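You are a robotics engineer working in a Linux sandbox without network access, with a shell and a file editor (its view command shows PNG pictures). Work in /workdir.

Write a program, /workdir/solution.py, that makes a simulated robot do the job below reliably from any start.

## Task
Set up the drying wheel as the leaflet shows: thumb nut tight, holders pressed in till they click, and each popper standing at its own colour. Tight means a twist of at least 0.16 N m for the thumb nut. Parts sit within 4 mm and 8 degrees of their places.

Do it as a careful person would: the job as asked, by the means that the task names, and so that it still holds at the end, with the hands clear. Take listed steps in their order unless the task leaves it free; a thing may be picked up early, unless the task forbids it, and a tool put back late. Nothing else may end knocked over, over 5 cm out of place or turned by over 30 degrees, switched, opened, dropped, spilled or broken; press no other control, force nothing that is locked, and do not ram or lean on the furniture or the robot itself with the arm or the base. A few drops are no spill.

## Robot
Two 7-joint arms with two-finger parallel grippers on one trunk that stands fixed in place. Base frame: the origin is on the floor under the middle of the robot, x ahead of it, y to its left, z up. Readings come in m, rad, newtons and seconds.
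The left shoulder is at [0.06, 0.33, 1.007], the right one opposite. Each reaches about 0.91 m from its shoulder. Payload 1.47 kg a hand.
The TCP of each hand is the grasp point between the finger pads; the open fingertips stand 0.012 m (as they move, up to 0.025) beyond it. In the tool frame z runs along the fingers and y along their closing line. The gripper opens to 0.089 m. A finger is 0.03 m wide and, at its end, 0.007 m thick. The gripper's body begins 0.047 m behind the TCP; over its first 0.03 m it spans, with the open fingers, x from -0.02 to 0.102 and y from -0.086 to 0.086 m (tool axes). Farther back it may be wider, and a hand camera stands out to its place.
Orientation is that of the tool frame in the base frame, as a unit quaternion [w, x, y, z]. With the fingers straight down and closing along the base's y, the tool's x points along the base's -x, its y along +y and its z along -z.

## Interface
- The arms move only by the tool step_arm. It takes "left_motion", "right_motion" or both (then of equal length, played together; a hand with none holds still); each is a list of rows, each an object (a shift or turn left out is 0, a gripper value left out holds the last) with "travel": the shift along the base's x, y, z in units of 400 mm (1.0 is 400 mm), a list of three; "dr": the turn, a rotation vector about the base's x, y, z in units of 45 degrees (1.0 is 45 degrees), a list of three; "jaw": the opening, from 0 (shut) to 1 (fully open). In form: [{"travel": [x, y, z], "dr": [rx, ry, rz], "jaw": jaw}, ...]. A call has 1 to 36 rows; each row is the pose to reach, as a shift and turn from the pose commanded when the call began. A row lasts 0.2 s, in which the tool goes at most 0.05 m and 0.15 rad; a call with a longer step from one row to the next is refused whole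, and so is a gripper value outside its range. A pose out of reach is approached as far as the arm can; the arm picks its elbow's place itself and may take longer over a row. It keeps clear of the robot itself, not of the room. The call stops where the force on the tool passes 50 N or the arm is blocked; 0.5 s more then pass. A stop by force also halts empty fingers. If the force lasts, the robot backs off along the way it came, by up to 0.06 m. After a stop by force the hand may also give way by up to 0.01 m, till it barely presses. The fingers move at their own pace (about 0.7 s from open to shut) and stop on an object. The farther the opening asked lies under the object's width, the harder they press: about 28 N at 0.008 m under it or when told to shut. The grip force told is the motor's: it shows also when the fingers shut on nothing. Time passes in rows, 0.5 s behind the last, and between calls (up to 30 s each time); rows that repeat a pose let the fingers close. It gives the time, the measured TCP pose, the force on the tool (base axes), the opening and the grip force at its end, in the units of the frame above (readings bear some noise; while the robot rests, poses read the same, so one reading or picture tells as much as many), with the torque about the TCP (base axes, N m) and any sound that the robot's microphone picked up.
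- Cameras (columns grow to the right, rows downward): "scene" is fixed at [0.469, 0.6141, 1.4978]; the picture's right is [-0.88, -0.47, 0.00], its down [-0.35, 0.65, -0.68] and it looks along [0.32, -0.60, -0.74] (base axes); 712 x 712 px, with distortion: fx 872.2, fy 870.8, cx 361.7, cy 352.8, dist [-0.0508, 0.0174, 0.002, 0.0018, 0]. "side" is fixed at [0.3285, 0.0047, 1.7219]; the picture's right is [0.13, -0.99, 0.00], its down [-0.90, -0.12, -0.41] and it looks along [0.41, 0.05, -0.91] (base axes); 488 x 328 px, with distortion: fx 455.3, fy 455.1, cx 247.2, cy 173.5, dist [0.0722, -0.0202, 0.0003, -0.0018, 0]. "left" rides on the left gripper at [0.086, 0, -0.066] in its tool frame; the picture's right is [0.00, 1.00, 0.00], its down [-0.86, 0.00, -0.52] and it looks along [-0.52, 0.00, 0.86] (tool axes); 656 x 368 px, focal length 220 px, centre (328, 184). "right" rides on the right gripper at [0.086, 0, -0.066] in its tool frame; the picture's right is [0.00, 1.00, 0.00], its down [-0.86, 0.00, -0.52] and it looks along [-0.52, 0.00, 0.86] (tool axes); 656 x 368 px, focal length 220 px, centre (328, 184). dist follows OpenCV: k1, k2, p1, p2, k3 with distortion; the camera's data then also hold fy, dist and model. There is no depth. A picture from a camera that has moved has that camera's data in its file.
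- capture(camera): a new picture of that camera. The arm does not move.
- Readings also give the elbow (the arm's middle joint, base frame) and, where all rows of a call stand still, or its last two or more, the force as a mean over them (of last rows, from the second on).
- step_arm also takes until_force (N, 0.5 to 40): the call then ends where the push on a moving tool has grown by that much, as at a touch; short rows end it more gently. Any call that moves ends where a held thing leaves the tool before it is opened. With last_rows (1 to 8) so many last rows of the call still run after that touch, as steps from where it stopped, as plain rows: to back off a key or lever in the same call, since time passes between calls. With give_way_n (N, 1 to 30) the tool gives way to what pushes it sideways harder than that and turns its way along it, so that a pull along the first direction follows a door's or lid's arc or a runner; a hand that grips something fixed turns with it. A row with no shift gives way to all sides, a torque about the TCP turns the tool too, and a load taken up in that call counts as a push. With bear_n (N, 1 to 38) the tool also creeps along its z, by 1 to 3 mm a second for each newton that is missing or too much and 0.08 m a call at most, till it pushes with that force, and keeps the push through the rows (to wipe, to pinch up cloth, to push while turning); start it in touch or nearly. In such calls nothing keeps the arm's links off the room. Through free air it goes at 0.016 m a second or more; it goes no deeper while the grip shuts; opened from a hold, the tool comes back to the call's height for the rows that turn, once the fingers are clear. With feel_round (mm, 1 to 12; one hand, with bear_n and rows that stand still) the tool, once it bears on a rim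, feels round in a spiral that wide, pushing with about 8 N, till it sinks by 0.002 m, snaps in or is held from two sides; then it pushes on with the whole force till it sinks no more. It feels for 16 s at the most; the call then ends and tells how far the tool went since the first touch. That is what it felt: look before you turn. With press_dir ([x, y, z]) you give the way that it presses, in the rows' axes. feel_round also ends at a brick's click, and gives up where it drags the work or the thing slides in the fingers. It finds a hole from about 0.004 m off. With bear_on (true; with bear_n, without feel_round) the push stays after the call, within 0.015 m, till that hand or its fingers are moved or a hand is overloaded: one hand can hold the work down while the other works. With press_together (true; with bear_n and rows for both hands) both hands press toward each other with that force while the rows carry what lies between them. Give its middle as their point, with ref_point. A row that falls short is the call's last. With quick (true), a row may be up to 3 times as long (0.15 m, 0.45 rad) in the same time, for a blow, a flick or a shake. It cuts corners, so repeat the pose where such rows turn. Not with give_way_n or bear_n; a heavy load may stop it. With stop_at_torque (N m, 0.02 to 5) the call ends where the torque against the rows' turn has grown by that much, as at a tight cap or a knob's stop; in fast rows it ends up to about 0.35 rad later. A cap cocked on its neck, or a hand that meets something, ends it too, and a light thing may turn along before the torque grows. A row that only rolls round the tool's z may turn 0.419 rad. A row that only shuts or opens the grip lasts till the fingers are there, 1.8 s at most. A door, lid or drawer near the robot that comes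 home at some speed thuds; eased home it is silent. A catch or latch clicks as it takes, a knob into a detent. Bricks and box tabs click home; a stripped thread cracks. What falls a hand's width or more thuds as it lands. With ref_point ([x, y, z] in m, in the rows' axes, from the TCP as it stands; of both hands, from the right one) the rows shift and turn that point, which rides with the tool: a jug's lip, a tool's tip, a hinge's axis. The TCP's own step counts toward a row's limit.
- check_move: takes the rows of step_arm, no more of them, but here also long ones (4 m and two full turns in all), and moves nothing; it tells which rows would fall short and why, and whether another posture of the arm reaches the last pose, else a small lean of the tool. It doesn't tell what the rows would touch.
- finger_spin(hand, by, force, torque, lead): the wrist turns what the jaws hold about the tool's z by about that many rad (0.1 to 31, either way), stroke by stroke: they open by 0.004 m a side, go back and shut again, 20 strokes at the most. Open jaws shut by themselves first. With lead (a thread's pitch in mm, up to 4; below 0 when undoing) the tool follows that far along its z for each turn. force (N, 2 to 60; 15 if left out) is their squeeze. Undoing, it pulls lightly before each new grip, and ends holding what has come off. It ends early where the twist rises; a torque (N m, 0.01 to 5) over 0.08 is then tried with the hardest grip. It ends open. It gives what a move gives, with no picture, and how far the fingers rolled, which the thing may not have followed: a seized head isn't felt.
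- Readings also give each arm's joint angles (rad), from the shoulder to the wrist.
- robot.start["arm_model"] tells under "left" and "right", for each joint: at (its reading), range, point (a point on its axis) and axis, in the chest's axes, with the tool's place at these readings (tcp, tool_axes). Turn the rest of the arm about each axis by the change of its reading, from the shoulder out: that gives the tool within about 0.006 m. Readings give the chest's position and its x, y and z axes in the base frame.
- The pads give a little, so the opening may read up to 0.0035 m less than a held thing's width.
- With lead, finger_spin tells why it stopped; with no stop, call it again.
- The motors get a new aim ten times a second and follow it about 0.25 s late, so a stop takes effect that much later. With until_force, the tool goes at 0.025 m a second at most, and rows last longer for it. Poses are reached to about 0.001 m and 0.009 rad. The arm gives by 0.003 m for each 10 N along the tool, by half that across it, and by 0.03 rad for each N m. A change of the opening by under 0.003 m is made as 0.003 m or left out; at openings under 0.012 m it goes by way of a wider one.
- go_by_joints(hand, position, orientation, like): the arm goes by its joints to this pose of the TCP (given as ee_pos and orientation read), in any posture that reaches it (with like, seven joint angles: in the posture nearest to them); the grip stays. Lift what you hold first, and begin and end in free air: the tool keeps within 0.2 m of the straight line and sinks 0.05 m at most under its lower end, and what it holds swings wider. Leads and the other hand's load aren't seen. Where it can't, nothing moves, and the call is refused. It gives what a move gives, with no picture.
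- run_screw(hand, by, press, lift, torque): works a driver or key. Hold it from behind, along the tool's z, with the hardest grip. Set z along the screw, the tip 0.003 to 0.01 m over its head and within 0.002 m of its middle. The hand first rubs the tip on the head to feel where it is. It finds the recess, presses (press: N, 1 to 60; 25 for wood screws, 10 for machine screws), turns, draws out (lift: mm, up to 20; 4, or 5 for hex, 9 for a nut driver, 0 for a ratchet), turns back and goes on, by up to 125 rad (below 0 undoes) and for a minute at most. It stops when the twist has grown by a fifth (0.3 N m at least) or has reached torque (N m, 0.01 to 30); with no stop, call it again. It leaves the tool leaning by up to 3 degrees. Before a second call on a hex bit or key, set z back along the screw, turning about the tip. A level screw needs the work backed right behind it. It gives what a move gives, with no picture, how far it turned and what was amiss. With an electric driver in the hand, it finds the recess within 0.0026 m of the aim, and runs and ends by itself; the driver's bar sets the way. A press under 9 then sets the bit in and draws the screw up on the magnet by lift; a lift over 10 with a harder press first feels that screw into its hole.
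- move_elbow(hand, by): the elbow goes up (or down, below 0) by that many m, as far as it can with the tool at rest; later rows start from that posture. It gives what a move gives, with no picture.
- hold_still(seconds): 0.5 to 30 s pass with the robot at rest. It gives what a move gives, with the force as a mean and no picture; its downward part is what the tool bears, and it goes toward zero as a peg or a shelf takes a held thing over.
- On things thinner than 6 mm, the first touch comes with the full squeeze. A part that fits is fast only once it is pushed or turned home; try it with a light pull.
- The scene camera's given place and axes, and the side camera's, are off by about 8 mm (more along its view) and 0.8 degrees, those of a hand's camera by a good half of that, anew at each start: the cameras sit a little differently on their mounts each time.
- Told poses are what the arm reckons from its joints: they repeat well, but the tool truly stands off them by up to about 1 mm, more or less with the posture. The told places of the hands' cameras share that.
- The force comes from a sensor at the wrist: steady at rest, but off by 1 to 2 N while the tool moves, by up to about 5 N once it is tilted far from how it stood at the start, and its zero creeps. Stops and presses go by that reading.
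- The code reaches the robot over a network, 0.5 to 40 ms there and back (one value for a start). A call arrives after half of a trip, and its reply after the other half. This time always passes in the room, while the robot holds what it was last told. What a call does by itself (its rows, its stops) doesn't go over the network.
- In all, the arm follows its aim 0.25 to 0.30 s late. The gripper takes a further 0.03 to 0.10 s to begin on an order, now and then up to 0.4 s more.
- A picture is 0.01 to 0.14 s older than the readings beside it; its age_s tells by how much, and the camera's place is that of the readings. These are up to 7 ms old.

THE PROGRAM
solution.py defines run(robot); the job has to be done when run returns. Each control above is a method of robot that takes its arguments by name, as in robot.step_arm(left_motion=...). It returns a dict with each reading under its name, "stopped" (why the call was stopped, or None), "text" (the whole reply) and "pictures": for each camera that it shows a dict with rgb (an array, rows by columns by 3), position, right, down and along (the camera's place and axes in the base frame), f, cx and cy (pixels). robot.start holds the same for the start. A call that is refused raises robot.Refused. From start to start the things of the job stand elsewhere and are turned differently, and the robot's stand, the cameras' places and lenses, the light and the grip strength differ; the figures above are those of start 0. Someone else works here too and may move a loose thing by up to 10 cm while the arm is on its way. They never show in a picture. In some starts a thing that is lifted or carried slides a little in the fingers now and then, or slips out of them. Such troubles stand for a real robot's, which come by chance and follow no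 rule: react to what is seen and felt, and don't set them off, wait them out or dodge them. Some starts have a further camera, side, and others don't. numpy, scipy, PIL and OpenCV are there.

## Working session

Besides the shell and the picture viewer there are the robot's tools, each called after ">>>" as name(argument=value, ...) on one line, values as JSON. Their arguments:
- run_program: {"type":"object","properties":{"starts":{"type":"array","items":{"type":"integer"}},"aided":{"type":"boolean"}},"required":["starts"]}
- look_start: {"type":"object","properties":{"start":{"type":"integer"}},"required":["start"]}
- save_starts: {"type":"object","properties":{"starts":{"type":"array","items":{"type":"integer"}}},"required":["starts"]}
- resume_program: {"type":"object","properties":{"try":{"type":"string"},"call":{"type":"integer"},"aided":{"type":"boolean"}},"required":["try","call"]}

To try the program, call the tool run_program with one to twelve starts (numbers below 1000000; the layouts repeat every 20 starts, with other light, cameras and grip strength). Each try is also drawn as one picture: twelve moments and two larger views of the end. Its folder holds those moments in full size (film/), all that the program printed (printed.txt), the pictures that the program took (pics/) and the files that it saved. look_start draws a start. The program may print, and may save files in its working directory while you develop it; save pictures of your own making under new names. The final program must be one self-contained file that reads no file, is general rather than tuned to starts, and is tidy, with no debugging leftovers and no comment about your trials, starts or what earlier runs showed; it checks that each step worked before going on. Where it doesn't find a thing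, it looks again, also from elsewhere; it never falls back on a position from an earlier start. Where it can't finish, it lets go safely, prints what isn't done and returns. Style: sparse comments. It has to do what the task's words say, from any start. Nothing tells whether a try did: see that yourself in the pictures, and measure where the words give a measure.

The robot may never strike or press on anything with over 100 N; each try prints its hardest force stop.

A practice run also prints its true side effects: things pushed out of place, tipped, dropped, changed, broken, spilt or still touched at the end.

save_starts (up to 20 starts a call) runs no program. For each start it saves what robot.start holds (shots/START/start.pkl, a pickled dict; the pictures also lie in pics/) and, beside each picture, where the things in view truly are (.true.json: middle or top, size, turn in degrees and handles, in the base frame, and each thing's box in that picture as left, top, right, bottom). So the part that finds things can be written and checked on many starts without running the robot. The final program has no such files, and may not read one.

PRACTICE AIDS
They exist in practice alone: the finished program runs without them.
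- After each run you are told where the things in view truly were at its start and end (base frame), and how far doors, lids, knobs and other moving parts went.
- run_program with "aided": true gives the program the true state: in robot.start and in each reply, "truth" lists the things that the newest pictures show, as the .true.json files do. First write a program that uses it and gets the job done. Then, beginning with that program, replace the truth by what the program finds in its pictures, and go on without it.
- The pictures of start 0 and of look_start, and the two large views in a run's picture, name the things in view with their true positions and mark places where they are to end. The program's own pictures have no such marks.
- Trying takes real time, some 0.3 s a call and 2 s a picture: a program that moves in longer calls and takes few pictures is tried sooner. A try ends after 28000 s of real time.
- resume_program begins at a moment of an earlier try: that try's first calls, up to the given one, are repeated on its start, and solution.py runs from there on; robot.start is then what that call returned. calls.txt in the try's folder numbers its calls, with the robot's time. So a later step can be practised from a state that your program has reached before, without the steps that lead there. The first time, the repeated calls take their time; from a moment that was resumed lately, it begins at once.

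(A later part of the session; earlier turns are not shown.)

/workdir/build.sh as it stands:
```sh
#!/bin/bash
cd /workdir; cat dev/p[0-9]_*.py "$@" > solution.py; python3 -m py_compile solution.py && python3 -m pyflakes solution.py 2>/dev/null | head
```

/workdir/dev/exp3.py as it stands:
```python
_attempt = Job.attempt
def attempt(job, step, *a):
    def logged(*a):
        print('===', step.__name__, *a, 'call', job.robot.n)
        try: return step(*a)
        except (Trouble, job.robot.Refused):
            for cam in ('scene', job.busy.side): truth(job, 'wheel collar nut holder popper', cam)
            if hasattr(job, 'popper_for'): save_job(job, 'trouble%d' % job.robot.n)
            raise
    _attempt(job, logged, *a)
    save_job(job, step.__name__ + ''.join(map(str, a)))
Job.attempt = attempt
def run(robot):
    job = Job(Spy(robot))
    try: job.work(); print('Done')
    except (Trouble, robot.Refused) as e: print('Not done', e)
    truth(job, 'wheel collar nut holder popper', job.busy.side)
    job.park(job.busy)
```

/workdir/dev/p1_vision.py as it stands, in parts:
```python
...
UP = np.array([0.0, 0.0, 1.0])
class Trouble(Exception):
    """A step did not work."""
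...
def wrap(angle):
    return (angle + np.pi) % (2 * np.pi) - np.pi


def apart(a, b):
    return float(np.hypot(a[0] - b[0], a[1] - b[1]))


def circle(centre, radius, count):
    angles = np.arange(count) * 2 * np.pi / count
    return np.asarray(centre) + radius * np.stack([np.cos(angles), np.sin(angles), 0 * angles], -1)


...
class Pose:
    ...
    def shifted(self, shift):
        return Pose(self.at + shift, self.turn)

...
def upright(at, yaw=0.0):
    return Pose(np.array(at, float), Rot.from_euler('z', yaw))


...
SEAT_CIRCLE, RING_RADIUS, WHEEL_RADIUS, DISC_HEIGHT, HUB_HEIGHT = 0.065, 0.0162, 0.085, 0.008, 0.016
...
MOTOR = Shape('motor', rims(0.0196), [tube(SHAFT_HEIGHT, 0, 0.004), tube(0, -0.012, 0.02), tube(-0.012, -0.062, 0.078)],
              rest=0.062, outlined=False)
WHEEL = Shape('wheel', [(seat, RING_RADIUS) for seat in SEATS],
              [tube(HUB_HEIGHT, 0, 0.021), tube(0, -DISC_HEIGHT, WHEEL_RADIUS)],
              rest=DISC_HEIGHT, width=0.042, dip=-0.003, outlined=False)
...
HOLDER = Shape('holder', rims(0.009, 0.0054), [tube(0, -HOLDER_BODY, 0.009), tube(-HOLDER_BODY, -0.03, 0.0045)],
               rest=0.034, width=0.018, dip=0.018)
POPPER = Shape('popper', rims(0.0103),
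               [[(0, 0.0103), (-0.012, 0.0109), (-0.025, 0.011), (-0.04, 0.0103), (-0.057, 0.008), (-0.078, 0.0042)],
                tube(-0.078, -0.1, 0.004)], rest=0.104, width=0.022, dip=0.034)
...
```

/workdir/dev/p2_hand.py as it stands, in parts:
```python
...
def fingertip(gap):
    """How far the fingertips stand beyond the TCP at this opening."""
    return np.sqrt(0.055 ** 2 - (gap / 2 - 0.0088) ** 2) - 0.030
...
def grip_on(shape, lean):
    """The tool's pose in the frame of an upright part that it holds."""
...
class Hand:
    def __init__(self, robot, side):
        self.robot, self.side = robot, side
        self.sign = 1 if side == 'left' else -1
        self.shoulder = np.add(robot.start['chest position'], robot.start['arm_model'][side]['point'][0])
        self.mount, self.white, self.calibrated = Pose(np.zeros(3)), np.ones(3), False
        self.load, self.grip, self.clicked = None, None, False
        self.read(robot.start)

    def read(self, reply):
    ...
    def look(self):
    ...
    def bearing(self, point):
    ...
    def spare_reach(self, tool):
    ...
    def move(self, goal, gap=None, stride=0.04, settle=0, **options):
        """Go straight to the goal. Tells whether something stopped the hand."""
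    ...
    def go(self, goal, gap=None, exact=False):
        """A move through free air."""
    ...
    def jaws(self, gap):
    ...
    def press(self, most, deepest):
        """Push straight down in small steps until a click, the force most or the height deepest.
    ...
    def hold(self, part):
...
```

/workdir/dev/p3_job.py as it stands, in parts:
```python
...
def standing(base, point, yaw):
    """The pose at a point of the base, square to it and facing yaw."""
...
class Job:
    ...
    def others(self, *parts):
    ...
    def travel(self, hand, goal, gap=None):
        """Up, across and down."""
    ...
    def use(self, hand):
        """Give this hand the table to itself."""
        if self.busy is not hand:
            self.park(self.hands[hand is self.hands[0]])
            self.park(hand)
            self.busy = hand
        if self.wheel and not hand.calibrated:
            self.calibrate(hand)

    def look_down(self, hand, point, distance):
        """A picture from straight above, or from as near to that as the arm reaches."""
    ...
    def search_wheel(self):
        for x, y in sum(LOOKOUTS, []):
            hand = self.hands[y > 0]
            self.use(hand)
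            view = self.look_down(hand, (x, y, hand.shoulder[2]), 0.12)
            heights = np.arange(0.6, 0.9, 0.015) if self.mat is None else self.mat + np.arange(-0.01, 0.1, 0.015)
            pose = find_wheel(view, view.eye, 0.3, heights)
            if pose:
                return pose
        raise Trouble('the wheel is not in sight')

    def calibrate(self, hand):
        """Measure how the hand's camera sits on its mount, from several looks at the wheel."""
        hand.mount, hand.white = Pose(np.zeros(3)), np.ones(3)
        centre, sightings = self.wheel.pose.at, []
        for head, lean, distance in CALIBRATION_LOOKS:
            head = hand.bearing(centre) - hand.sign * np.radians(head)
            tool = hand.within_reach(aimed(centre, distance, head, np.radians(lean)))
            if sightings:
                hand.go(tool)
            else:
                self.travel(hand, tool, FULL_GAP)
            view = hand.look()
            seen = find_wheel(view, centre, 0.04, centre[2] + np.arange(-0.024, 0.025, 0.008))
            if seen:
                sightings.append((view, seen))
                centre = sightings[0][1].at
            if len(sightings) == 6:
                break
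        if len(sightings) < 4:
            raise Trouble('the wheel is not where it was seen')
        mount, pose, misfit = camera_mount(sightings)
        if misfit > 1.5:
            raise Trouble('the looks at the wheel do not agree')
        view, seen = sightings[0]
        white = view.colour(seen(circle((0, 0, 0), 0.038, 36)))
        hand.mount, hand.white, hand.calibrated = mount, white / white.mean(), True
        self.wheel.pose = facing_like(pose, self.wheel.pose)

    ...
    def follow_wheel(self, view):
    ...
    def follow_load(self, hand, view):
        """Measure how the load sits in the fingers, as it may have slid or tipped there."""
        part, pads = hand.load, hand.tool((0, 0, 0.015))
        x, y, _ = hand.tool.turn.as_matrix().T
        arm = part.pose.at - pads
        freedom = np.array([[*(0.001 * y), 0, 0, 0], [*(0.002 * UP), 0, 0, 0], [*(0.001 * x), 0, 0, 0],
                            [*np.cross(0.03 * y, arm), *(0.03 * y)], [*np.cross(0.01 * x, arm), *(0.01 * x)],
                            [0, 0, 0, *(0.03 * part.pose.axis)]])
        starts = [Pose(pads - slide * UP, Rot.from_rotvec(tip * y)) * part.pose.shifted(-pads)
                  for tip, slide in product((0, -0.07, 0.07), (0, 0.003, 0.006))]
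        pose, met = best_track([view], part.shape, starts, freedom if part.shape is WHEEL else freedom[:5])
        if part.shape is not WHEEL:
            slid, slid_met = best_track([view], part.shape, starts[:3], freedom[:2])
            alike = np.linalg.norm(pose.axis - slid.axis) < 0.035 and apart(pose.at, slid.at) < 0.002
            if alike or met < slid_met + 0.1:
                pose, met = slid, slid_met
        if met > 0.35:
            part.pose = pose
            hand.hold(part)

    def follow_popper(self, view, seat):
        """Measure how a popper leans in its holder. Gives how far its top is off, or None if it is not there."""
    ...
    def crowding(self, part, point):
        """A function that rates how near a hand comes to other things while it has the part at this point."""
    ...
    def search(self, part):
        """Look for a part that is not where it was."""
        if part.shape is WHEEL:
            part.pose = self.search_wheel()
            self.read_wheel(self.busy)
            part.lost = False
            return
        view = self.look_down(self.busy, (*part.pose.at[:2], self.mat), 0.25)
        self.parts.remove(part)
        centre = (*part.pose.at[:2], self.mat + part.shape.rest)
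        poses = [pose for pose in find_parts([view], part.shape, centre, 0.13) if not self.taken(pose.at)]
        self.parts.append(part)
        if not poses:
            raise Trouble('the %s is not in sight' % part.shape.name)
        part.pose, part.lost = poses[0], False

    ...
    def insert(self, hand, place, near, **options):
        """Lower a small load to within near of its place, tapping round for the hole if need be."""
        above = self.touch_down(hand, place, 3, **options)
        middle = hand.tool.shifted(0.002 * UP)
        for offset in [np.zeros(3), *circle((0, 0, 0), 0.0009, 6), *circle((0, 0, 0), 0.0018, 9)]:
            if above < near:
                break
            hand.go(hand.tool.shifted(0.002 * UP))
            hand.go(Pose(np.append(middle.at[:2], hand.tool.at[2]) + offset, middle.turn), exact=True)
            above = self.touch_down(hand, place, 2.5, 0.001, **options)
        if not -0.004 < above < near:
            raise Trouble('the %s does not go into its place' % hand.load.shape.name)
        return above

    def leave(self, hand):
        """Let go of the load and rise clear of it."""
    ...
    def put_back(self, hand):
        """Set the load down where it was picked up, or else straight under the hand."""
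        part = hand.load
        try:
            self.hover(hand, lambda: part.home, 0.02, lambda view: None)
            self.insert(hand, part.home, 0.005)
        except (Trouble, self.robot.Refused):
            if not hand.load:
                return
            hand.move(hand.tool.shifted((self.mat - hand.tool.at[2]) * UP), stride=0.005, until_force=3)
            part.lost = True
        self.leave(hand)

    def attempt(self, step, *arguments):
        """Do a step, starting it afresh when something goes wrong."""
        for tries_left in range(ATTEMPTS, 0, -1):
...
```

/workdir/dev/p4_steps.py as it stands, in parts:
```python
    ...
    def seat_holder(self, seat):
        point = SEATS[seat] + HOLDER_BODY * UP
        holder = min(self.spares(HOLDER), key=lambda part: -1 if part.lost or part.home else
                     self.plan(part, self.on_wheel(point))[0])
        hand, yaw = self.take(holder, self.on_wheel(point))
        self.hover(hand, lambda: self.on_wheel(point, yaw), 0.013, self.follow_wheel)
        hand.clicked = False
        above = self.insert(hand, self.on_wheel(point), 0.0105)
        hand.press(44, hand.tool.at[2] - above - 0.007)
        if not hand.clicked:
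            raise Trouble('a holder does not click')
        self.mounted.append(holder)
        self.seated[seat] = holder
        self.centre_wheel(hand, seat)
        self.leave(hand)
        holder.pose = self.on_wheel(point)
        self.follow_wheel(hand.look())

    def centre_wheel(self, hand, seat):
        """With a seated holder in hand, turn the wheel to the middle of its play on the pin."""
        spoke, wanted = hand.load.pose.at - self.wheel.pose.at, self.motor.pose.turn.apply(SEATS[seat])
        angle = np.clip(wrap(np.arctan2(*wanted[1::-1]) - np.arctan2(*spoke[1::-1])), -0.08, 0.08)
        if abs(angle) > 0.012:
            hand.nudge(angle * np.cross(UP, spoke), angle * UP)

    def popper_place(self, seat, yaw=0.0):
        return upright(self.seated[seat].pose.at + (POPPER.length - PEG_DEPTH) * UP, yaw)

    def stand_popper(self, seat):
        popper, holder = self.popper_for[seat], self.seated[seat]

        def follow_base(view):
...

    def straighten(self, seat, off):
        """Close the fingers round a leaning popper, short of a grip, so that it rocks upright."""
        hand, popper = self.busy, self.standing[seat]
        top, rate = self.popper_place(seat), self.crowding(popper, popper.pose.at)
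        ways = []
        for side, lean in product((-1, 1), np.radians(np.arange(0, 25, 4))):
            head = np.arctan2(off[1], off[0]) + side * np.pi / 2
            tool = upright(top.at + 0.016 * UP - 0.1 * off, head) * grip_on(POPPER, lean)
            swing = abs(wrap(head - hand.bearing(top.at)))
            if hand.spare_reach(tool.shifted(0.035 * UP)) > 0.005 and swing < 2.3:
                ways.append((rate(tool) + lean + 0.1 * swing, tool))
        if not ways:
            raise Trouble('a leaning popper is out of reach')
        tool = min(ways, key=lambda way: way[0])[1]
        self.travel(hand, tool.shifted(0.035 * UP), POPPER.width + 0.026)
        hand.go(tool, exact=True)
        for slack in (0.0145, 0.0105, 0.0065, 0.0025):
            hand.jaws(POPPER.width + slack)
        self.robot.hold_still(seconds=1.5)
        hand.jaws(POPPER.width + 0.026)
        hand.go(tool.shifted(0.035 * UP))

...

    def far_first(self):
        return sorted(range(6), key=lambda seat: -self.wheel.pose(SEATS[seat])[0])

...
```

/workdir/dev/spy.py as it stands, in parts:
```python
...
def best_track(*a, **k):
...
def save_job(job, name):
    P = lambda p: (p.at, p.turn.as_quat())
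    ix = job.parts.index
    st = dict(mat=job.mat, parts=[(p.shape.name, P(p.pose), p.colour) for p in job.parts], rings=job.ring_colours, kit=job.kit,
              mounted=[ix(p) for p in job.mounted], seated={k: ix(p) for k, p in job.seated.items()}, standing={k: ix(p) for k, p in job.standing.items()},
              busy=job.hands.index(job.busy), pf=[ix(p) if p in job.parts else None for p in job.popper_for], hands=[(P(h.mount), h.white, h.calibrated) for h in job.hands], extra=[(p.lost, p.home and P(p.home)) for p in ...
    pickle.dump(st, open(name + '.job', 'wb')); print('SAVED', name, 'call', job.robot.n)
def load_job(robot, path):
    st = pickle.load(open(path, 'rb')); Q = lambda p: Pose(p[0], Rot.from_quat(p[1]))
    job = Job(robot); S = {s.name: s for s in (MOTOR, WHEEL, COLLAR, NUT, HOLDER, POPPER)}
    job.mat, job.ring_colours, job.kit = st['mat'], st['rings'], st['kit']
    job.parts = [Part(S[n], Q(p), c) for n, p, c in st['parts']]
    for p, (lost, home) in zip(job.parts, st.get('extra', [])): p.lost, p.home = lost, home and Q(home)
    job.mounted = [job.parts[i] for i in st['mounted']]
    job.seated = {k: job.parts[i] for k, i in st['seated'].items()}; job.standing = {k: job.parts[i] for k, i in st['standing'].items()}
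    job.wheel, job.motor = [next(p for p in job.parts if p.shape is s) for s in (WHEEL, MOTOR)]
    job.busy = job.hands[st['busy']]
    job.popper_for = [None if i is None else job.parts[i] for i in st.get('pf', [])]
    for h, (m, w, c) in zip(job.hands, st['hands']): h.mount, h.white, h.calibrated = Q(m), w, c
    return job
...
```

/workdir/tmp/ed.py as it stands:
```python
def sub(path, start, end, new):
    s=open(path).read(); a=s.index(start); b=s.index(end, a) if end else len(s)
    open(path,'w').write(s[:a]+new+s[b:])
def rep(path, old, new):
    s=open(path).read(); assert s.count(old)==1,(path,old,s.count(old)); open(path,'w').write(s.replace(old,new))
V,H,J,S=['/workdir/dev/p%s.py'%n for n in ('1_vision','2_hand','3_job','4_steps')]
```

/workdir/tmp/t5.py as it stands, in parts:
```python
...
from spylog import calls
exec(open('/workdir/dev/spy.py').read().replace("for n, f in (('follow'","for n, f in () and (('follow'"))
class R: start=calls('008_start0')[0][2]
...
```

```bash
cd /workdir; cat runs/025_start12/log.txt | cut -c1-260; grep -n "" runs/024_start12/calls.txt | sed -n 296,306p | cut -c1-200
```

```text
!!! [(620, 58, 827, 0), (675, -40, 827, 1), (676, 90, 826, 1), (619, -8, 826, 1), (732, 56, 826, 0), (732, -9, 826, 1)]
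  #7 l 583.5 {'until_force': 3} [0.6199, 0.058, 0.8653] F [0.4, -0.5, 0.5] M [0.0, 0.03, 0.01] gap 0.0 TOUCH 7 
!!! 10 [0.62   0.058  0.8645] False
!!! [(620, 57, 826, 0), (675, -40, 827, 2), (676, 90, 826, 1), (619, -7, 826, 1), (732, 56, 827, 1), (731, -9, 827, 1)]
  #20 l 599.1 {} [0.6195, 0.0582, 0.8663] F [0.2, -0.1, -0.6] M [0.0, 0.03, 0.01] gap 0.002 stopped in row 9 (left hand): the held thing left the tool; the commanded pose is now the measured one 
!!! 25 [0.6195 0.0582 0.8663] False
!!! [(620, 57, 826, 0), (676, -41, 827, 1), (677, 89, 826, 1), (619, -8, 826, 1), (733, 56, 826, 0), (732, -9, 826, 1)]
!!! [(620, 57, 826, 0), (676, -41, 827, 1), (677, 89, 826, 1), (619, -8, 826, 1), (733, 56, 826, 0), (732, -9, 826, 1)]
  #26 l 604.0 {} [0.6702, -0.0318, 0.9013] F [0.6, 0.1, -0.8] M [-0.03, 0.1, 0.01] gap 0.0017  ['left hand out of reach, approached as far as the arm can: row 3 (row 3: the arm is stretched; short by 0.009 m and 0.0 rad)']
  #27 l 604.7 {} [0.6709, -0.0346, 0.8978] F [0.5, 0.2, -1.0] M [-0.04, 0.07, 0.0] gap 0.0017  ['left hand out of reach, approached as far as the arm can: row 1 (row 1: the arm is stretched; short by 0.009 m and 0.0 rad)']
  #29 l 606.9 {} [0.6736, -0.0375, 0.8698] F [0.2, -0.3, -0.3] M [0.04, 0.03, 0.0] gap 0.0017  ['left hand out of reach, approached as far as the arm can: row 1 (row 1: the arm is stretched; short by 0.005 m and 0.0 rad)']
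  #30 l 608.7 {'until_force': 3} [0.6741, -0.0392, 0.865] F [0.0, 0.4, 0.3] M [0.0, -0.01, 0.01] gap 0.0017 TOUCH 7 
  #34 l 614.5 {} [0.6742, -0.0387, 0.8648] F [0.3, -0.3, 0.9] M [0.05, 0.04, 0.0] gap 0.0014 stopped in row 5 (left hand): the held thing left the tool; the commanded pose is now the measured one 
!!! 10 [ 0.6742 -0.0387  0.8648] False
!!! [(620, 57, 827, 1), (676, -40, 826, 0), (676, 90, 827, 0), (620, -8, 826, 1), (732, 57, 827, 0), (732, -7, 826, 1)]
  #44 l 627.0 {} [0.6734, -0.0383, 0.8651] F [0.2, 0.0, -0.5] M [0.02, 0.0, 0.01] gap 0.002 stopped in row 10 (left hand): the held thing left the tool; the commanded pose is now the measured one 
!!! 25 [ 0.6734 -0.0383  0.8651] False
!!! [(620, 57, 826, 0), (676, -40, 826, 0), (677, 90, 826, 1), (620, -8, 826, 1), (733, 57, 826, 0), (732, -8, 826, 1)]
  #46 l 627.9 {} [0.6723, -0.0378, 0.8734] F [0.3, -0.2, -0.4] M [0.02, 0.04, 0.0] gap 0.002  ['left hand out of reach, approached as far as the arm can: row 1 (row 1: the arm is stretched; short by 0.018 m and 0.0 rad)']
296:296 534.4 s step_arm
297:297 535.6 s step_arm
298:298 536.8 s step_arm
299:299 538.0 s step_arm
300:300 539.1 s step_arm
301:301 540.7 s step_arm
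302:302 541.9 s step_arm
303:303 542.9 s step_arm
304:304 543.0 s capture
305:305 544.2 s step_arm
306:306 546.2 s step_arm
```

```bash
cd /workdir; awk '/=== mount_collar/{f=1} /=== start_nut/{exit} f' runs/024_start19/log.txt | grep -v "TOUCH\|SAVED" | cut -c1-220 | awk '/lower/{printf "%s ", $3; next} {print}'; cat tmp/t23.py; for s in 12 13 14 15 16 17 18 19; do grep -h "load clamp\|load thumb" runs/024_start$s/log.txt | cut -c1-170; done
```

```text
=== mount_collar call 60
PLAN clamp collar [596.5, -110.0, 756.1] -> [676.8, 24.9, 842.9] cost 0.96 left [4.0, 0.6, -26.3]
CAL left [0.3, -3.6, -4.0] [0.2, -0.1, -0.1] wheel [676.8, 24.6, 819.3] -179.1 white [1.0386 1.0115 0.9498]
  #77 follow clamp collar True met 0.76 [595.2, -110.2, 756.1] d [-1.3, -0.2, 0.1] yaw 0.0 tilt 0.0
  #80 follow clamp collar True met 0.69 [595.4, -110.0, 756.0] d [0.2, 0.2, -0.1] yaw 0.0 tilt 0.0
  #86 load clamp collar met 0.63 d(tool) [-1.1, 0.2, 1.2] rot [0.0, -3.8, -0.0] gap 0.0241 ('ERR', [-1.9, 0.3, -2.6], 0)
  #86 follow wheel True met 0.99 [676.9, 24.3, 819.2] d [0.1, -0.2, -0.1] yaw -179.2 tilt 0.1
15.0 14.8 14.9 15.0 14.6 14.6 14.7 14.6 14.7 14.5 14.3 13.6 13.3 14.0 14.2 14.4 14.4   TRUTH [('eel', 677, 25, 823, -89, 0), ('lar', 681, 22, 856, -117, 1), ('nut', 596, -185, 757, -90, 0)]
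  TRUTH [('eel', 677, 25, 823, -89, 0), ('lar', 681, 22, 856, -117, 1), ('nut', 596, -185, 757, -90, 0)]
!!! Trouble: the clamp collar does not go into its place
  #153 load clamp collar met 0.49 d(tool) [-0.7, -0.2, 1.1] rot [0.0, -2.1, -0.0] gap 0.0241 ('ERR', [-2.6, -0.3, -3.9], 1)
-2.4 === mount_collar call 158
PLAN clamp collar [596.1, -110.6, 753.6] -> [676.8, 24.4, 843.2] cost 0.66 left [4.0, 0.6, -26.4]
  #162 follow clamp collar True met 0.66 [595.5, -111.1, 753.9] d [-0.5, -0.5, 0.3] yaw 0.5 tilt 0.1
  #165 follow clamp collar True met 0.67 [596.1, -110.4, 754.1] d [0.5, 0.7, 0.2] yaw 0.5 tilt 0.1
  #171 load clamp collar met 0.65 d(tool) [-0.6, 0.2, 0.4] rot [-0.0, -4.2, 0.0] gap 0.0241 ('ERR', [-2.2, 1.7, -2.9], 0)
  #171 follow wheel True met 0.99 [676.6, 24.6, 819.5] d [-0.3, 0.3, 0.3] yaw -179.2 tilt 0.0
13.7 13.7 13.6 13.5 13.7 13.5 13.5 13.4 13.2 13.4 13.3 13.0 12.0 12.4 13.3 13.3 13.3   TRUTH [('eel', 677, 25, 823, -89, 0), ('lar', 681, 23, 856, -117, 0), ('nut', 596, -185, 757, -90, 0)]
  TRUTH [('eel', 677, 25, 823, -89, 0), ('lar', 681, 23, 856, -117, 0), ('nut', 596, -185, 757, -90, 0)]
!!! Trouble: the clamp collar does not go into its place
  #238 load clamp collar met 0.48 d(tool) [0.0, -0.2, -0.3] rot [0.0, -0.0, -0.0] gap 0.0241 ('ERR', [-2.2, -0.4, -3.0], 0)
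0.8 === mount_collar call 243
PLAN clamp collar [596.1, -110.7, 754.9] -> [676.6, 24.6, 843.5] cost 0.66 left [4.0, 0.6, -26.3]
  #247 follow clamp collar True met 0.72 [596.9, -110.7, 755.2] d [0.8, 0.0, 0.3] yaw 0.6 tilt 0.4
  #251 follow clamp collar True met 0.75 [597.1, -110.7, 755.3] d [0.2, -0.0, 0.1] yaw 0.6 tilt 0.4
  #257 load clamp collar met 0.68 d(tool) [-0.0, 0.2, 0.1] rot [-0.0, -0.0, 0.0] gap 0.0241 ('ERR', [-0.8, 1.1, -1.6], 0)
  #257 follow wheel True met 1.00 [676.7, 24.6, 819.3] d [0.1, 0.0, -0.1] yaw -179.2 tilt 0.0
14.8 14.6 15.2 14.6 1.0   #278 follow clamp collar True met 0.75 [678.2, 25.4, 844.2] d [2.7, -0.5, -0.1] yaw -26.4 tilt 0.4
import sys,pickle,numpy as np
G={}; exec(''.join(open('/workdir/dev/'+f).read() for f in ('p1_vision.py','p2_hand.py')),G)
globals().update({k:v for k,v in G.items() if not k.startswith('__')})
np.set_printoptions(precision=1,suppress=True,linewidth=200)
L=pickle.load(open('/workdir/tmp/loads.pkl','rb'))
S={s.name:s for s in (WHEEL,COLLAR,NUT,HOLDER,POPPER)}; Q=lambda p:Pose(p[0],Rot.from_quat(p[1]))
def view_of(r):
    v=View.__new__(View); v.__dict__.update(r['view']); v.rgb=v.rgb.astype(np.float32); return v
def err(r,pose):
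    sh=S[r['shape']]; mid=pose((0,0,(sh.crown+(0.006 if sh is POPPER else 0)-sh.length)/2))
    t=min(r['truth'],key=lambda t:np.linalg.norm(np.array(t['centre'])-mid)); return mid-t['centre'],t['tilt']
if __name__=='__main__':
    res={}
    for r in L:
        sh=S[r['shape']]
        if sh is WHEEL: continue
        v=view_of(r); tool=Q(r['tool']); prior=Q(r['prior']); x,y,_=tool.turn.as_matrix().T
        if err(r,prior)[1]>5: continue
        w,_=track([v],WHEEL,Q(r['wheel']),loose(0.002,0.001,0.01,0.06))
        we=w.at-[t for t in r['truth'] if 'wheel' in t['name']][0]['centre']
        fr=np.array([[*(0.001*y),0,0,0],[0,0,0.002,0,0,0],[*(0.001*level(np.arctan2(x[1],x[0]))),0,0,0]])
        alts={'prior':prior,'old':Q(r['old']),'y':track([v],sh,prior,fr[:1])[0],'yz':track([v],sh,prior,fr[:2])[0],'yx':track([v],sh,prior,fr[[0,2]])[0]}
        h=level(np.arctan2(x[1],x[0]))
        for k,p in alts.items():
            e=err(r,p)[0]; rel=e-we
            res.setdefault((r['shape'],k),[]).append([e@h,e@y,e[2],rel@h,rel@y])
    for k,v in sorted(res.items()):
        v=np.array(v)*1000; print('%-24s'%(k,),len(v),'mean',v.mean(0),'rms',np.sqrt((v**2).mean(0)).round(2).tolist(),'max',np.abs(v).max(0))
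  #86 load clamp collar met 0.53 d(tool) [-1.5, 0.1, 1.9] rot [0.0, -3.7, -0.0] gap 0.0241 ('ERR', [-1.4, 1.3, -2.5], 0)
  #149 load thumb nut met 0.48 d(tool) [-0.0, -0.5, 0.0] rot [-0.0, -0.0, 0.0] gap 0.032 ('ERR', [0.5, 1.2, -0.2], 0)
  #87 load clamp collar met 0.58 d(tool) [-0.1, 0.7, 0.8] rot [0.0, -0.0, -0.0] gap 0.0239 ('ERR', [-0.8, -1.6, -0.4], 0)
  #107 load thumb nut met 0.49 d(tool) [-0.0, 0.1, 0.2] rot [-0.0, 0.0, 0.0] gap 0.032 ('ERR', [0.5, -1.3, -0.0], 0)
  #92 load clamp collar met 0.42 d(tool) [-1.6, 0.4, -1.1] rot [-0.1, -3.7, 0.0] gap 0.0225 ('ERR', [1.8, -1.0, 2.9], 0)
  #115 load thumb nut met 0.47 d(tool) [0.1, -0.4, -0.3] rot [-0.0, -0.0, 0.0] gap 0.0319 ('ERR', [0.3, -0.1, -0.0], 0)
  #86 load clamp collar met 0.56 d(tool) [-1.4, 0.1, 1.7] rot [-0.0, -3.8, 0.0] gap 0.0239 ('ERR', [-2.0, -0.5, -2.2], 0)
  #121 load thumb nut met 0.46 d(tool) [0.1, 0.2, -0.2] rot [0.0, 0.0, 0.0] gap 0.0321 ('ERR', [0.2, -1.4, 1.0], 0)
  #92 load clamp collar met 0.68 d(tool) [0.0, -0.2, -0.1] rot [0.0, -0.0, 0.0] gap 0.024 ('ERR', [0.2, -0.0, 0.7], 0)
  #113 load thumb nut met 0.46 d(tool) [0.0, 0.1, -0.1] rot [-0.0, -0.0, 0.0] gap 0.032 ('ERR', [1.1, -1.5, 0.3], 0)
  #88 load clamp collar met 0.59 d(tool) [-0.0, -0.2, 0.6] rot [-0.0, 0.0, 0.0] gap 0.0228 ('ERR', [0.6, -1.0, -0.6], 1)
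  #108 load thumb nut met 0.59 d(tool) [-0.0, -0.3, 0.0] rot [-0.0, 0.0, 0.0] gap 0.032 ('ERR', [1.0, -0.3, 1.0], 0)
  #93 load clamp collar met 0.59 d(tool) [-0.0, -0.1, 0.2] rot [0.0, 0.0, -0.0] gap 0.0241 ('ERR', [0.5, 0.2, 0.1], 0)
  #114 load thumb nut met 0.34 d(tool) [0.0, 0.0, 0.0] rot [0.0, 0.0, 0.0] gap 0.0318 ('ERR', [0.7, -0.9, 0.3], 0)
  #86 load clamp collar met 0.63 d(tool) [-1.1, 0.2, 1.2] rot [0.0, -3.8, -0.0] gap 0.0241 ('ERR', [-1.9, 0.3, -2.6], 0)
  #153 load clamp collar met 0.49 d(tool) [-0.7, -0.2, 1.1] rot [0.0, -2.1, -0.0] gap 0.0241 ('ERR', [-2.6, -0.3, -3.9], 1)
  #171 load clamp collar met 0.65 d(tool) [-0.6, 0.2, 0.4] rot [-0.0, -4.2, 0.0] gap 0.0241 ('ERR', [-2.2, 1.7, -2.9], 0)
  #238 load clamp collar met 0.48 d(tool) [0.0, -0.2, -0.3] rot [0.0, -0.0, -0.0] gap 0.0241 ('ERR', [-2.2, -0.4, -3.0], 0)
  #257 load clamp collar met 0.68 d(tool) [-0.0, 0.2, 0.1] rot [-0.0, -0.0, 0.0] gap 0.0241 ('ERR', [-0.8, 1.1, -1.6], 0)
  #292 load thumb nut met 0.47 d(tool) [0.1, -0.1, -0.3] rot [-0.0, -0.0, -0.0] gap 0.0319 ('ERR', [0.6, 0.3, -0.6], 0)
```

```bash
cd /workdir; cp -r dev /tmp/dev_backup_2; cat > tmp/e1.py <<'E'
exec(open('/workdir/tmp/ed.py').read())
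# collar and nut: too squat to show a tilt
sub(J,"        pose, met = best_track([view], part.shape, starts, freedom if part.shape is WHEEL else freedom[:5])","        if met > 0.35:\n            part.pose = pose\n            hand.hold(part)",
"""        if part.shape is WHEEL:
            pose, met = best_track([view], WHEEL, starts, freedom)
        else:
            pose, met = best_track([view], part.shape, starts[:3], freedom[:2])
        if part.shape in (HOLDER, POPPER):
            tipped, tipped_met = best_track([view], part.shape, starts, freedom[:5])
            alike = np.linalg.norm(pose.axis - tipped.axis) < 0.035 and apart(pose.at, tipped.at) < 0.002
            if not alike and tipped_met > met + 0.1:
                pose, met = tipped, tipped_met
""")
rep(J,"*circle((0, 0, 0), 0.0009, 6), *circle((0, 0, 0), 0.0018, 9)]:","*np.vstack([circle((0, 0, 0), 0.0009 * k, 2 + 4 * k) for k in (1, 2, 3)])]:")
rep(J,"""        self.leave(hand)

    def attempt""","""        self.leave(hand)
        part.pose = part.home

    def attempt""")
rep(J,"""        if self.wheel and not hand.calibrated:
            self.calibrate(hand)
""","""        if self.wheel and hand.mat is None:
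            self.calibrate(hand)
        if self.wheel:
            for part in self.others(*self.mounted, self.wheel):
                part.pose = part.pose.shifted((hand.mat - self.mat) * UP)
            self.mat = hand.mat
""")
rep(J,"""        hand.mount, hand.white, hand.calibrated = mount, white / white.mean(), True
""","""        hand.mount, hand.white = mount, white / white.mean()
        hand.mat = pose.at[2] - DISC_HEIGHT - MOTOR.rest * (self.wheel in self.mounted)
""")
rep(J,"""        self.use(hand)
        self.mat = self.wheel.pose.at[2] - DISC_HEIGHT
        self.read_wheel""","""        self.use(hand)
        self.read_wheel""")
rep(H,"self.mount, self.white, self.calibrated = Pose(np.zeros(3)), np.ones(3), False","self.mount, self.white = Pose(np.zeros(3)), np.ones(3)\n        self.mat = None  # the mat's height as this hand's camera measures it")
rep(S,"""        self.follow_wheel(hand.look())

    def centre_wheel""","""        self.follow_wheel(hand.look())
        self.press_flat(hand, holder)

    def press_flat(self, hand, holder):
        \"\"\"Press on a clicked holder with the fingertips, since it may still sit askew.\"\"\"
        gap = 0.006
        tool = Pose(holder.pose.at - hand.tool.turn.apply((-0.013, 0, fingertip(gap))), hand.tool.turn)
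        hand.go(tool.shifted(0.008 * UP), gap, exact=True)
        hand.move(tool.shifted(-0.005 * UP), stride=0.0016, settle=2, until_force=3)
        hand.clicked = False
        hand.press(20, tool.at[2] - 0.005)
        for _ in range(2):
            hand.move(tool.shifted(0.02 * UP), stride=0.005, settle=1)

    def centre_wheel""")
sub(S,"    def straighten(self","    def far_first",
'''    def cage(self, seat, off):
        """The hand and tool pose at which the fingers close along a popper's lean."""
        popper, top = self.standing[seat], self.popper_place(seat)
        rate, ways = self.crowding(popper, popper.pose.at), []
        for hand, side, skew, lean in product(self.hands, (-1, 1), (0, -0.2, 0.2, -0.4, 0.4), np.arange(0, 0.6, 0.07)):
            head = np.arctan2(off[1], off[0]) + side * np.pi / 2 + skew
            tool = upright(top.at + 0.016 * UP - 0.1 * off, head) * grip_on(POPPER, lean)
            swing = abs(wrap(head - hand.bearing(top.at)))
            if hand.spare_reach(tool.shifted(0.035 * UP)) > 0.005 and swing < 2.3:
                ways.append((rate(tool) + lean + 0.1 * swing + 3 * abs(skew) + (hand is not self.busy), hand, tool))
        if not ways:
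            raise Trouble('a leaning popper is out of reach')
        return min(ways, key=lambda way: way[0])[1:]

    def straighten(self, hand, tool):
        """Close the fingers round a leaning popper, short of a grip, so that it rocks upright."""
        self.travel(hand, tool.shifted(0.035 * UP), POPPER.width + 0.026)
        hand.go(tool, exact=True)
        for slack in (0.0145, 0.0105, 0.0065, 0.0025):
            hand.jaws(POPPER.width + slack)
        self.robot.hold_still(seconds=1.5)
        hand.jaws(POPPER.width + 0.026)
        hand.go(tool.shifted(0.035 * UP))

    def inspect(self):
        """Look the wheel over from above, and straighten the poppers that lean."""
        for _ in range(8):
            view = self.look_down(self.busy, self.wheel.pose.at, 0.24)
            self.follow_wheel(view)
            offs = {seat: self.follow_popper(view, seat) for seat in self.standing}
            if any(off is None for off in offs.values()):
                raise Trouble('a popper is missing from its holder')
            cages = [self.cage(seat, off) for seat, off in offs.items() if np.linalg.norm(off) > 0.0035]
            if not cages:
                return
            if all(hand is not self.busy for hand, _ in cages):
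                self.use(cages[0][0])
                continue
            for hand, tool in cages:
                if hand is self.busy:
                    self.straighten(hand, tool)
        raise Trouble('a popper keeps leaning in its holder')

''')
rep('/workdir/dev/spy.py',"h.white, h.calibrated) for","h.white, h.mat) for")
rep('/workdir/dev/spy.py',"h.mount, h.white, h.calibrated = Q(m), w, c","h.mount, h.white, h.mat = Q(m), w, (job.mat if c is True else c or None)")
E
python3 tmp/e1.py; ./build.sh dev/spy.py dev/exp3.py
```

```text
(no output)
```

>>> run_program(starts=[20,21,22,23], aided=true)

```text
start 20: the program ran to its end; ended at 137 s after 106 calls; force stops 5, the hardest at 59 N; side effects: none; picture: runs/026_start20/film.png
truly, at the start (base frame, m): turner motor middle [0.676, 0.025, 0.801], turned -90.0 degrees; drying wheel middle [0.756, -0.155, 0.761], turned -150.0 degrees; clamp collar middle [0.596, -0.11, 0.753], turned -90.0 degrees; popper middle [0.741, 0.215, 0.806], turned 60.0 degrees; popper middle [0.811, 0.27, 0.806], turned 85.0 degrees; popper middle [0.741, 0.16, 0.806], turned 110.0 degrees; popper middle [0.811, 0.16, 0.806], turned 60.0 degrees; popper middle [0.811, 0.215, 0.806], turned 85.0 degrees; popper middle [0.741, 0.27, 0.806], turned 110.0 degrees; thumb nut middle [0.596, -0.185, 0.757], turned -90.0 degrees; lure holder middle [0.656, 0.27, 0.768], turned -90.0 degrees; lure holder middle [0.656, 0.215, 0.768], turned -90.0 degrees; lure holder middle [0.656, 0.16, 0.768], turned -90.0 degrees; lure holder middle [0.586, 0.27, 0.768], turned -90.0 degrees; lure holder middle [0.586, 0.215, 0.768], turned -90.0 degrees; lure holder middle [0.586, 0.16, 0.768], turned -90.0 degrees
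truly, at the end (base frame, m): turner motor middle [0.676, 0.025, 0.801], turned -90.0 degrees; drying wheel middle [0.677, 0.025, 0.823], turned -87.0 degrees; clamp collar middle [0.597, -0.019, 0.753], turned -88.0 degrees; popper middle [0.741, 0.215, 0.806], turned 60.0 degrees; popper middle [0.811, 0.27, 0.806], turned 85.0 degrees; popper middle [0.741, 0.16, 0.806], turned 110.0 degrees; popper middle [0.811, 0.16, 0.806], turned 60.0 degrees; popper middle [0.811, 0.215, 0.806], turned 85.0 degrees; popper middle [0.741, 0.27, 0.806], turned 110.0 degrees; thumb nut middle [0.596, -0.185, 0.757], turned -90.0 degrees; lure holder middle [0.656, 0.27, 0.768], turned -90.0 degrees; lure holder middle [0.656, 0.215, 0.768], turned -90.0 degrees; lure holder middle [0.656, 0.16, 0.768], turned -90.0 degrees; lure holder middle [0.586, 0.27, 0.768], turned -90.0 degrees; lure holder middle [0.586, 0.215, 0.768], turned -90.0 degrees; lure holder middle [0.586, 0.16, 0.768], turned -90.0 degrees
!!! Trouble: the left hand was stopped on its way
!!! Trouble: the left hand was stopped on its way
!!! Trouble: the left hand was stopped on its way
!!! Trouble: the left hand was stopped on its way
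!!! Trouble: the left hand was stopped on its way
Not done the left hand was stopped on its way

start 21: the program ran to its end; ended at 954 s after 615 calls; force stops 0; side effects: none; picture: runs/026_start21/film.png
truly, at the start (base frame, m): turner motor middle [0.676, 0.025, 0.801], turned -90.0 degrees; drying wheel middle [0.756, -0.155, 0.761], turned -150.0 degrees; clamp collar middle [0.596, -0.11, 0.753], turned -90.0 degrees; popper middle [0.741, 0.215, 0.806], turned 60.0 degrees; popper middle [0.811, 0.27, 0.806], turned 85.0 degrees; popper middle [0.741, 0.16, 0.806], turned 110.0 degrees; popper middle [0.811, 0.16, 0.806], turned 60.0 degrees; popper middle [0.811, 0.215, 0.806], turned 85.0 degrees; popper middle [0.741, 0.27, 0.806], turned 110.0 degrees; thumb nut middle [0.596, -0.185, 0.757], turned -90.0 degrees; lure holder middle [0.656, 0.27, 0.768], turned -90.0 degrees; lure holder middle [0.656, 0.215, 0.768], turned -90.0 degrees; lure holder middle [0.656, 0.16, 0.768], turned -90.0 degrees; lure holder middle [0.586, 0.27, 0.768], turned -90.0 degrees; lure holder middle [0.586, 0.215, 0.768], turned -90.0 degrees; lure holder middle [0.586, 0.16, 0.768], turned -90.0 degrees
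truly, at the end (base frame, m): turner motor middle [0.676, 0.025, 0.801], turned -90.0 degrees; drying wheel middle [0.676, 0.025, 0.823], turned -90.0 degrees; clamp collar middle [0.677, 0.025, 0.839], turned -118.0 degrees; popper middle [0.677, -0.04, 0.879], turned -22.0 degrees; popper middle [0.733, -0.007, 0.879], turned 43.0 degrees; popper middle [0.733, 0.058, 0.879], turned 152.0 degrees; popper middle [0.676, 0.09, 0.879], turned 32.0 degrees; popper middle [0.621, 0.057, 0.879], turned 68.0 degrees; popper middle [0.621, -0.007, 0.879], turned 66.0 degrees; thumb nut middle [0.676, 0.025, 0.851], turned -68.0 degrees; lure holder middle [0.62, 0.057, 0.826], turned -49.0 degrees; lure holder middle [0.676, -0.04, 0.826], turned -79.0 degrees; lure holder middle [0.676, 0.09, 0.826], turned -81.0 degrees; lure holder middle [0.62, -0.008, 0.826], turned -51.0 degrees; lure holder middle [0.733, 0.057, 0.826], turned -76.0 degrees; lure holder middle [0.733, -0.008, 0.826], turned -116.0 degrees
!!! Trouble: a holder does not click
Done

start 22: the program ran to its end; ended at 192 s after 160 calls; force stops 0; side effects: none; picture: runs/026_start22/film.png
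truly, at the start (base frame, m): turner motor middle [0.676, 0.025, 0.801], turned -90.0 degrees; drying wheel middle [0.756, -0.155, 0.761], turned -150.0 degrees; clamp collar middle [0.596, -0.11, 0.753], turned -90.0 degrees; popper middle [0.741, 0.215, 0.806], turned 60.0 degrees; popper middle [0.811, 0.27, 0.806], turned 85.0 degrees; popper middle [0.741, 0.16, 0.806], turned 110.0 degrees; popper middle [0.811, 0.16, 0.806], turned 60.0 degrees; popper middle [0.811, 0.215, 0.806], turned 85.0 degrees; popper middle [0.741, 0.27, 0.806], turned 110.0 degrees; thumb nut middle [0.596, -0.185, 0.757], turned -90.0 degrees; lure holder middle [0.656, 0.27, 0.768], turned -90.0 degrees; lure holder middle [0.656, 0.215, 0.768], turned -90.0 degrees; lure holder middle [0.656, 0.16, 0.768], turned -90.0 degrees; lure holder middle [0.586, 0.27, 0.768], turned -90.0 degrees; lure holder middle [0.586, 0.215, 0.768], turned -90.0 degrees; lure holder middle [0.586, 0.16, 0.768], turned -90.0 degrees
truly, at the end (base frame, m): turner motor middle [0.675, 0.025, 0.801], turned -90.0 degrees; drying wheel middle [0.676, 0.025, 0.823], turned -91.0 degrees; clamp collar middle [0.675, 0.026, 0.839], turned -117.0 degrees; popper middle [0.741, 0.215, 0.806], turned 60.0 degrees; popper middle [0.811, 0.27, 0.806], turned 85.0 degrees; popper middle [0.741, 0.16, 0.806], turned 110.0 degrees; popper middle [0.811, 0.16, 0.806], turned 60.0 degrees; popper middle [0.811, 0.215, 0.806], turned 85.0 degrees; popper middle [0.741, 0.27, 0.806], turned 110.0 degrees; thumb nut middle [0.723, -0.003, 0.827], turned 179.0 degrees; lure holder middle [0.656, 0.27, 0.768], turned -90.0 degrees; lure holder middle [0.656, 0.215, 0.768], turned -90.0 degrees; lure holder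 middle [0.656, 0.16, 0.768], turned -90.0 degrees; lure holder middle [0.586, 0.27, 0.768], turned -90.0 degrees; lure holder middle [0.586, 0.215, 0.768], turned -90.0 degrees; lure holder middle [0.586, 0.16, 0.768], turned -90.0 degrees
!!! Trouble: the thumb nut does not sit in its place
!!! Trouble: the thumb nut does not sit in its place
!!! Trouble: the thumb nut is not in sight
!!! Trouble: the thumb nut is not in sight
!!! Trouble: the thumb nut is not in sight
Not done the thumb nut is not in sight

start 23: the program ran to its end; ended at 850 s after 532 calls; force stops 0; side effects: none; picture: runs/026_start23/film.png
truly, at the start (base frame, m): turner motor middle [0.676, 0.025, 0.801], turned -90.0 degrees; drying wheel middle [0.756, -0.155, 0.761], turned -150.0 degrees; clamp collar middle [0.596, -0.11, 0.753], turned -90.0 degrees; popper middle [0.741, 0.215, 0.806], turned 60.0 degrees; popper middle [0.811, 0.27, 0.806], turned 85.0 degrees; popper middle [0.741, 0.16, 0.806], turned 110.0 degrees; popper middle [0.811, 0.16, 0.806], turned 60.0 degrees; popper middle [0.811, 0.215, 0.806], turned 85.0 degrees; popper middle [0.741, 0.27, 0.806], turned 110.0 degrees; thumb nut middle [0.596, -0.185, 0.757], turned -90.0 degrees; lure holder middle [0.656, 0.27, 0.768], turned -90.0 degrees; lure holder middle [0.656, 0.215, 0.768], turned -90.0 degrees; lure holder middle [0.656, 0.16, 0.768], turned -90.0 degrees; lure holder middle [0.586, 0.27, 0.768], turned -90.0 degrees; lure holder middle [0.586, 0.215, 0.768], turned -90.0 degrees; lure holder middle [0.586, 0.16, 0.768], turned -90.0 degrees
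truly, at the end (base frame, m): turner motor middle [0.676, 0.025, 0.801], turned -90.0 degrees; drying wheel middle [0.676, 0.025, 0.823], turned -92.0 degrees; clamp collar middle [0.676, 0.025, 0.839], turned -116.0 degrees; popper middle [0.674, -0.04, 0.879], turned 98.0 degrees; popper middle [0.732, -0.01, 0.879], turned 43.0 degrees; popper middle [0.734, 0.055, 0.879], turned 152.0 degrees; popper middle [0.679, 0.09, 0.879], turned 21.0 degrees; popper middle [0.622, 0.059, 0.879], turned 68.0 degrees; popper middle [0.619, -0.005, 0.879], turned 64.0 degrees; thumb nut middle [0.676, 0.025, 0.851], turned -64.0 degrees; lure holder middle [0.621, 0.059, 0.826], turned -50.0 degrees; lure holder middle [0.674, -0.04, 0.826], turned -86.0 degrees; lure holder middle [0.679, 0.09, 0.826], turned -85.0 degrees; lure holder middle [0.619, -0.006, 0.826], turned -53.0 degrees; lure holder middle [0.734, 0.055, 0.826], turned -72.0 degrees; lure holder middle [0.731, -0.01, 0.826], turned -118.0 degrees
Done
```

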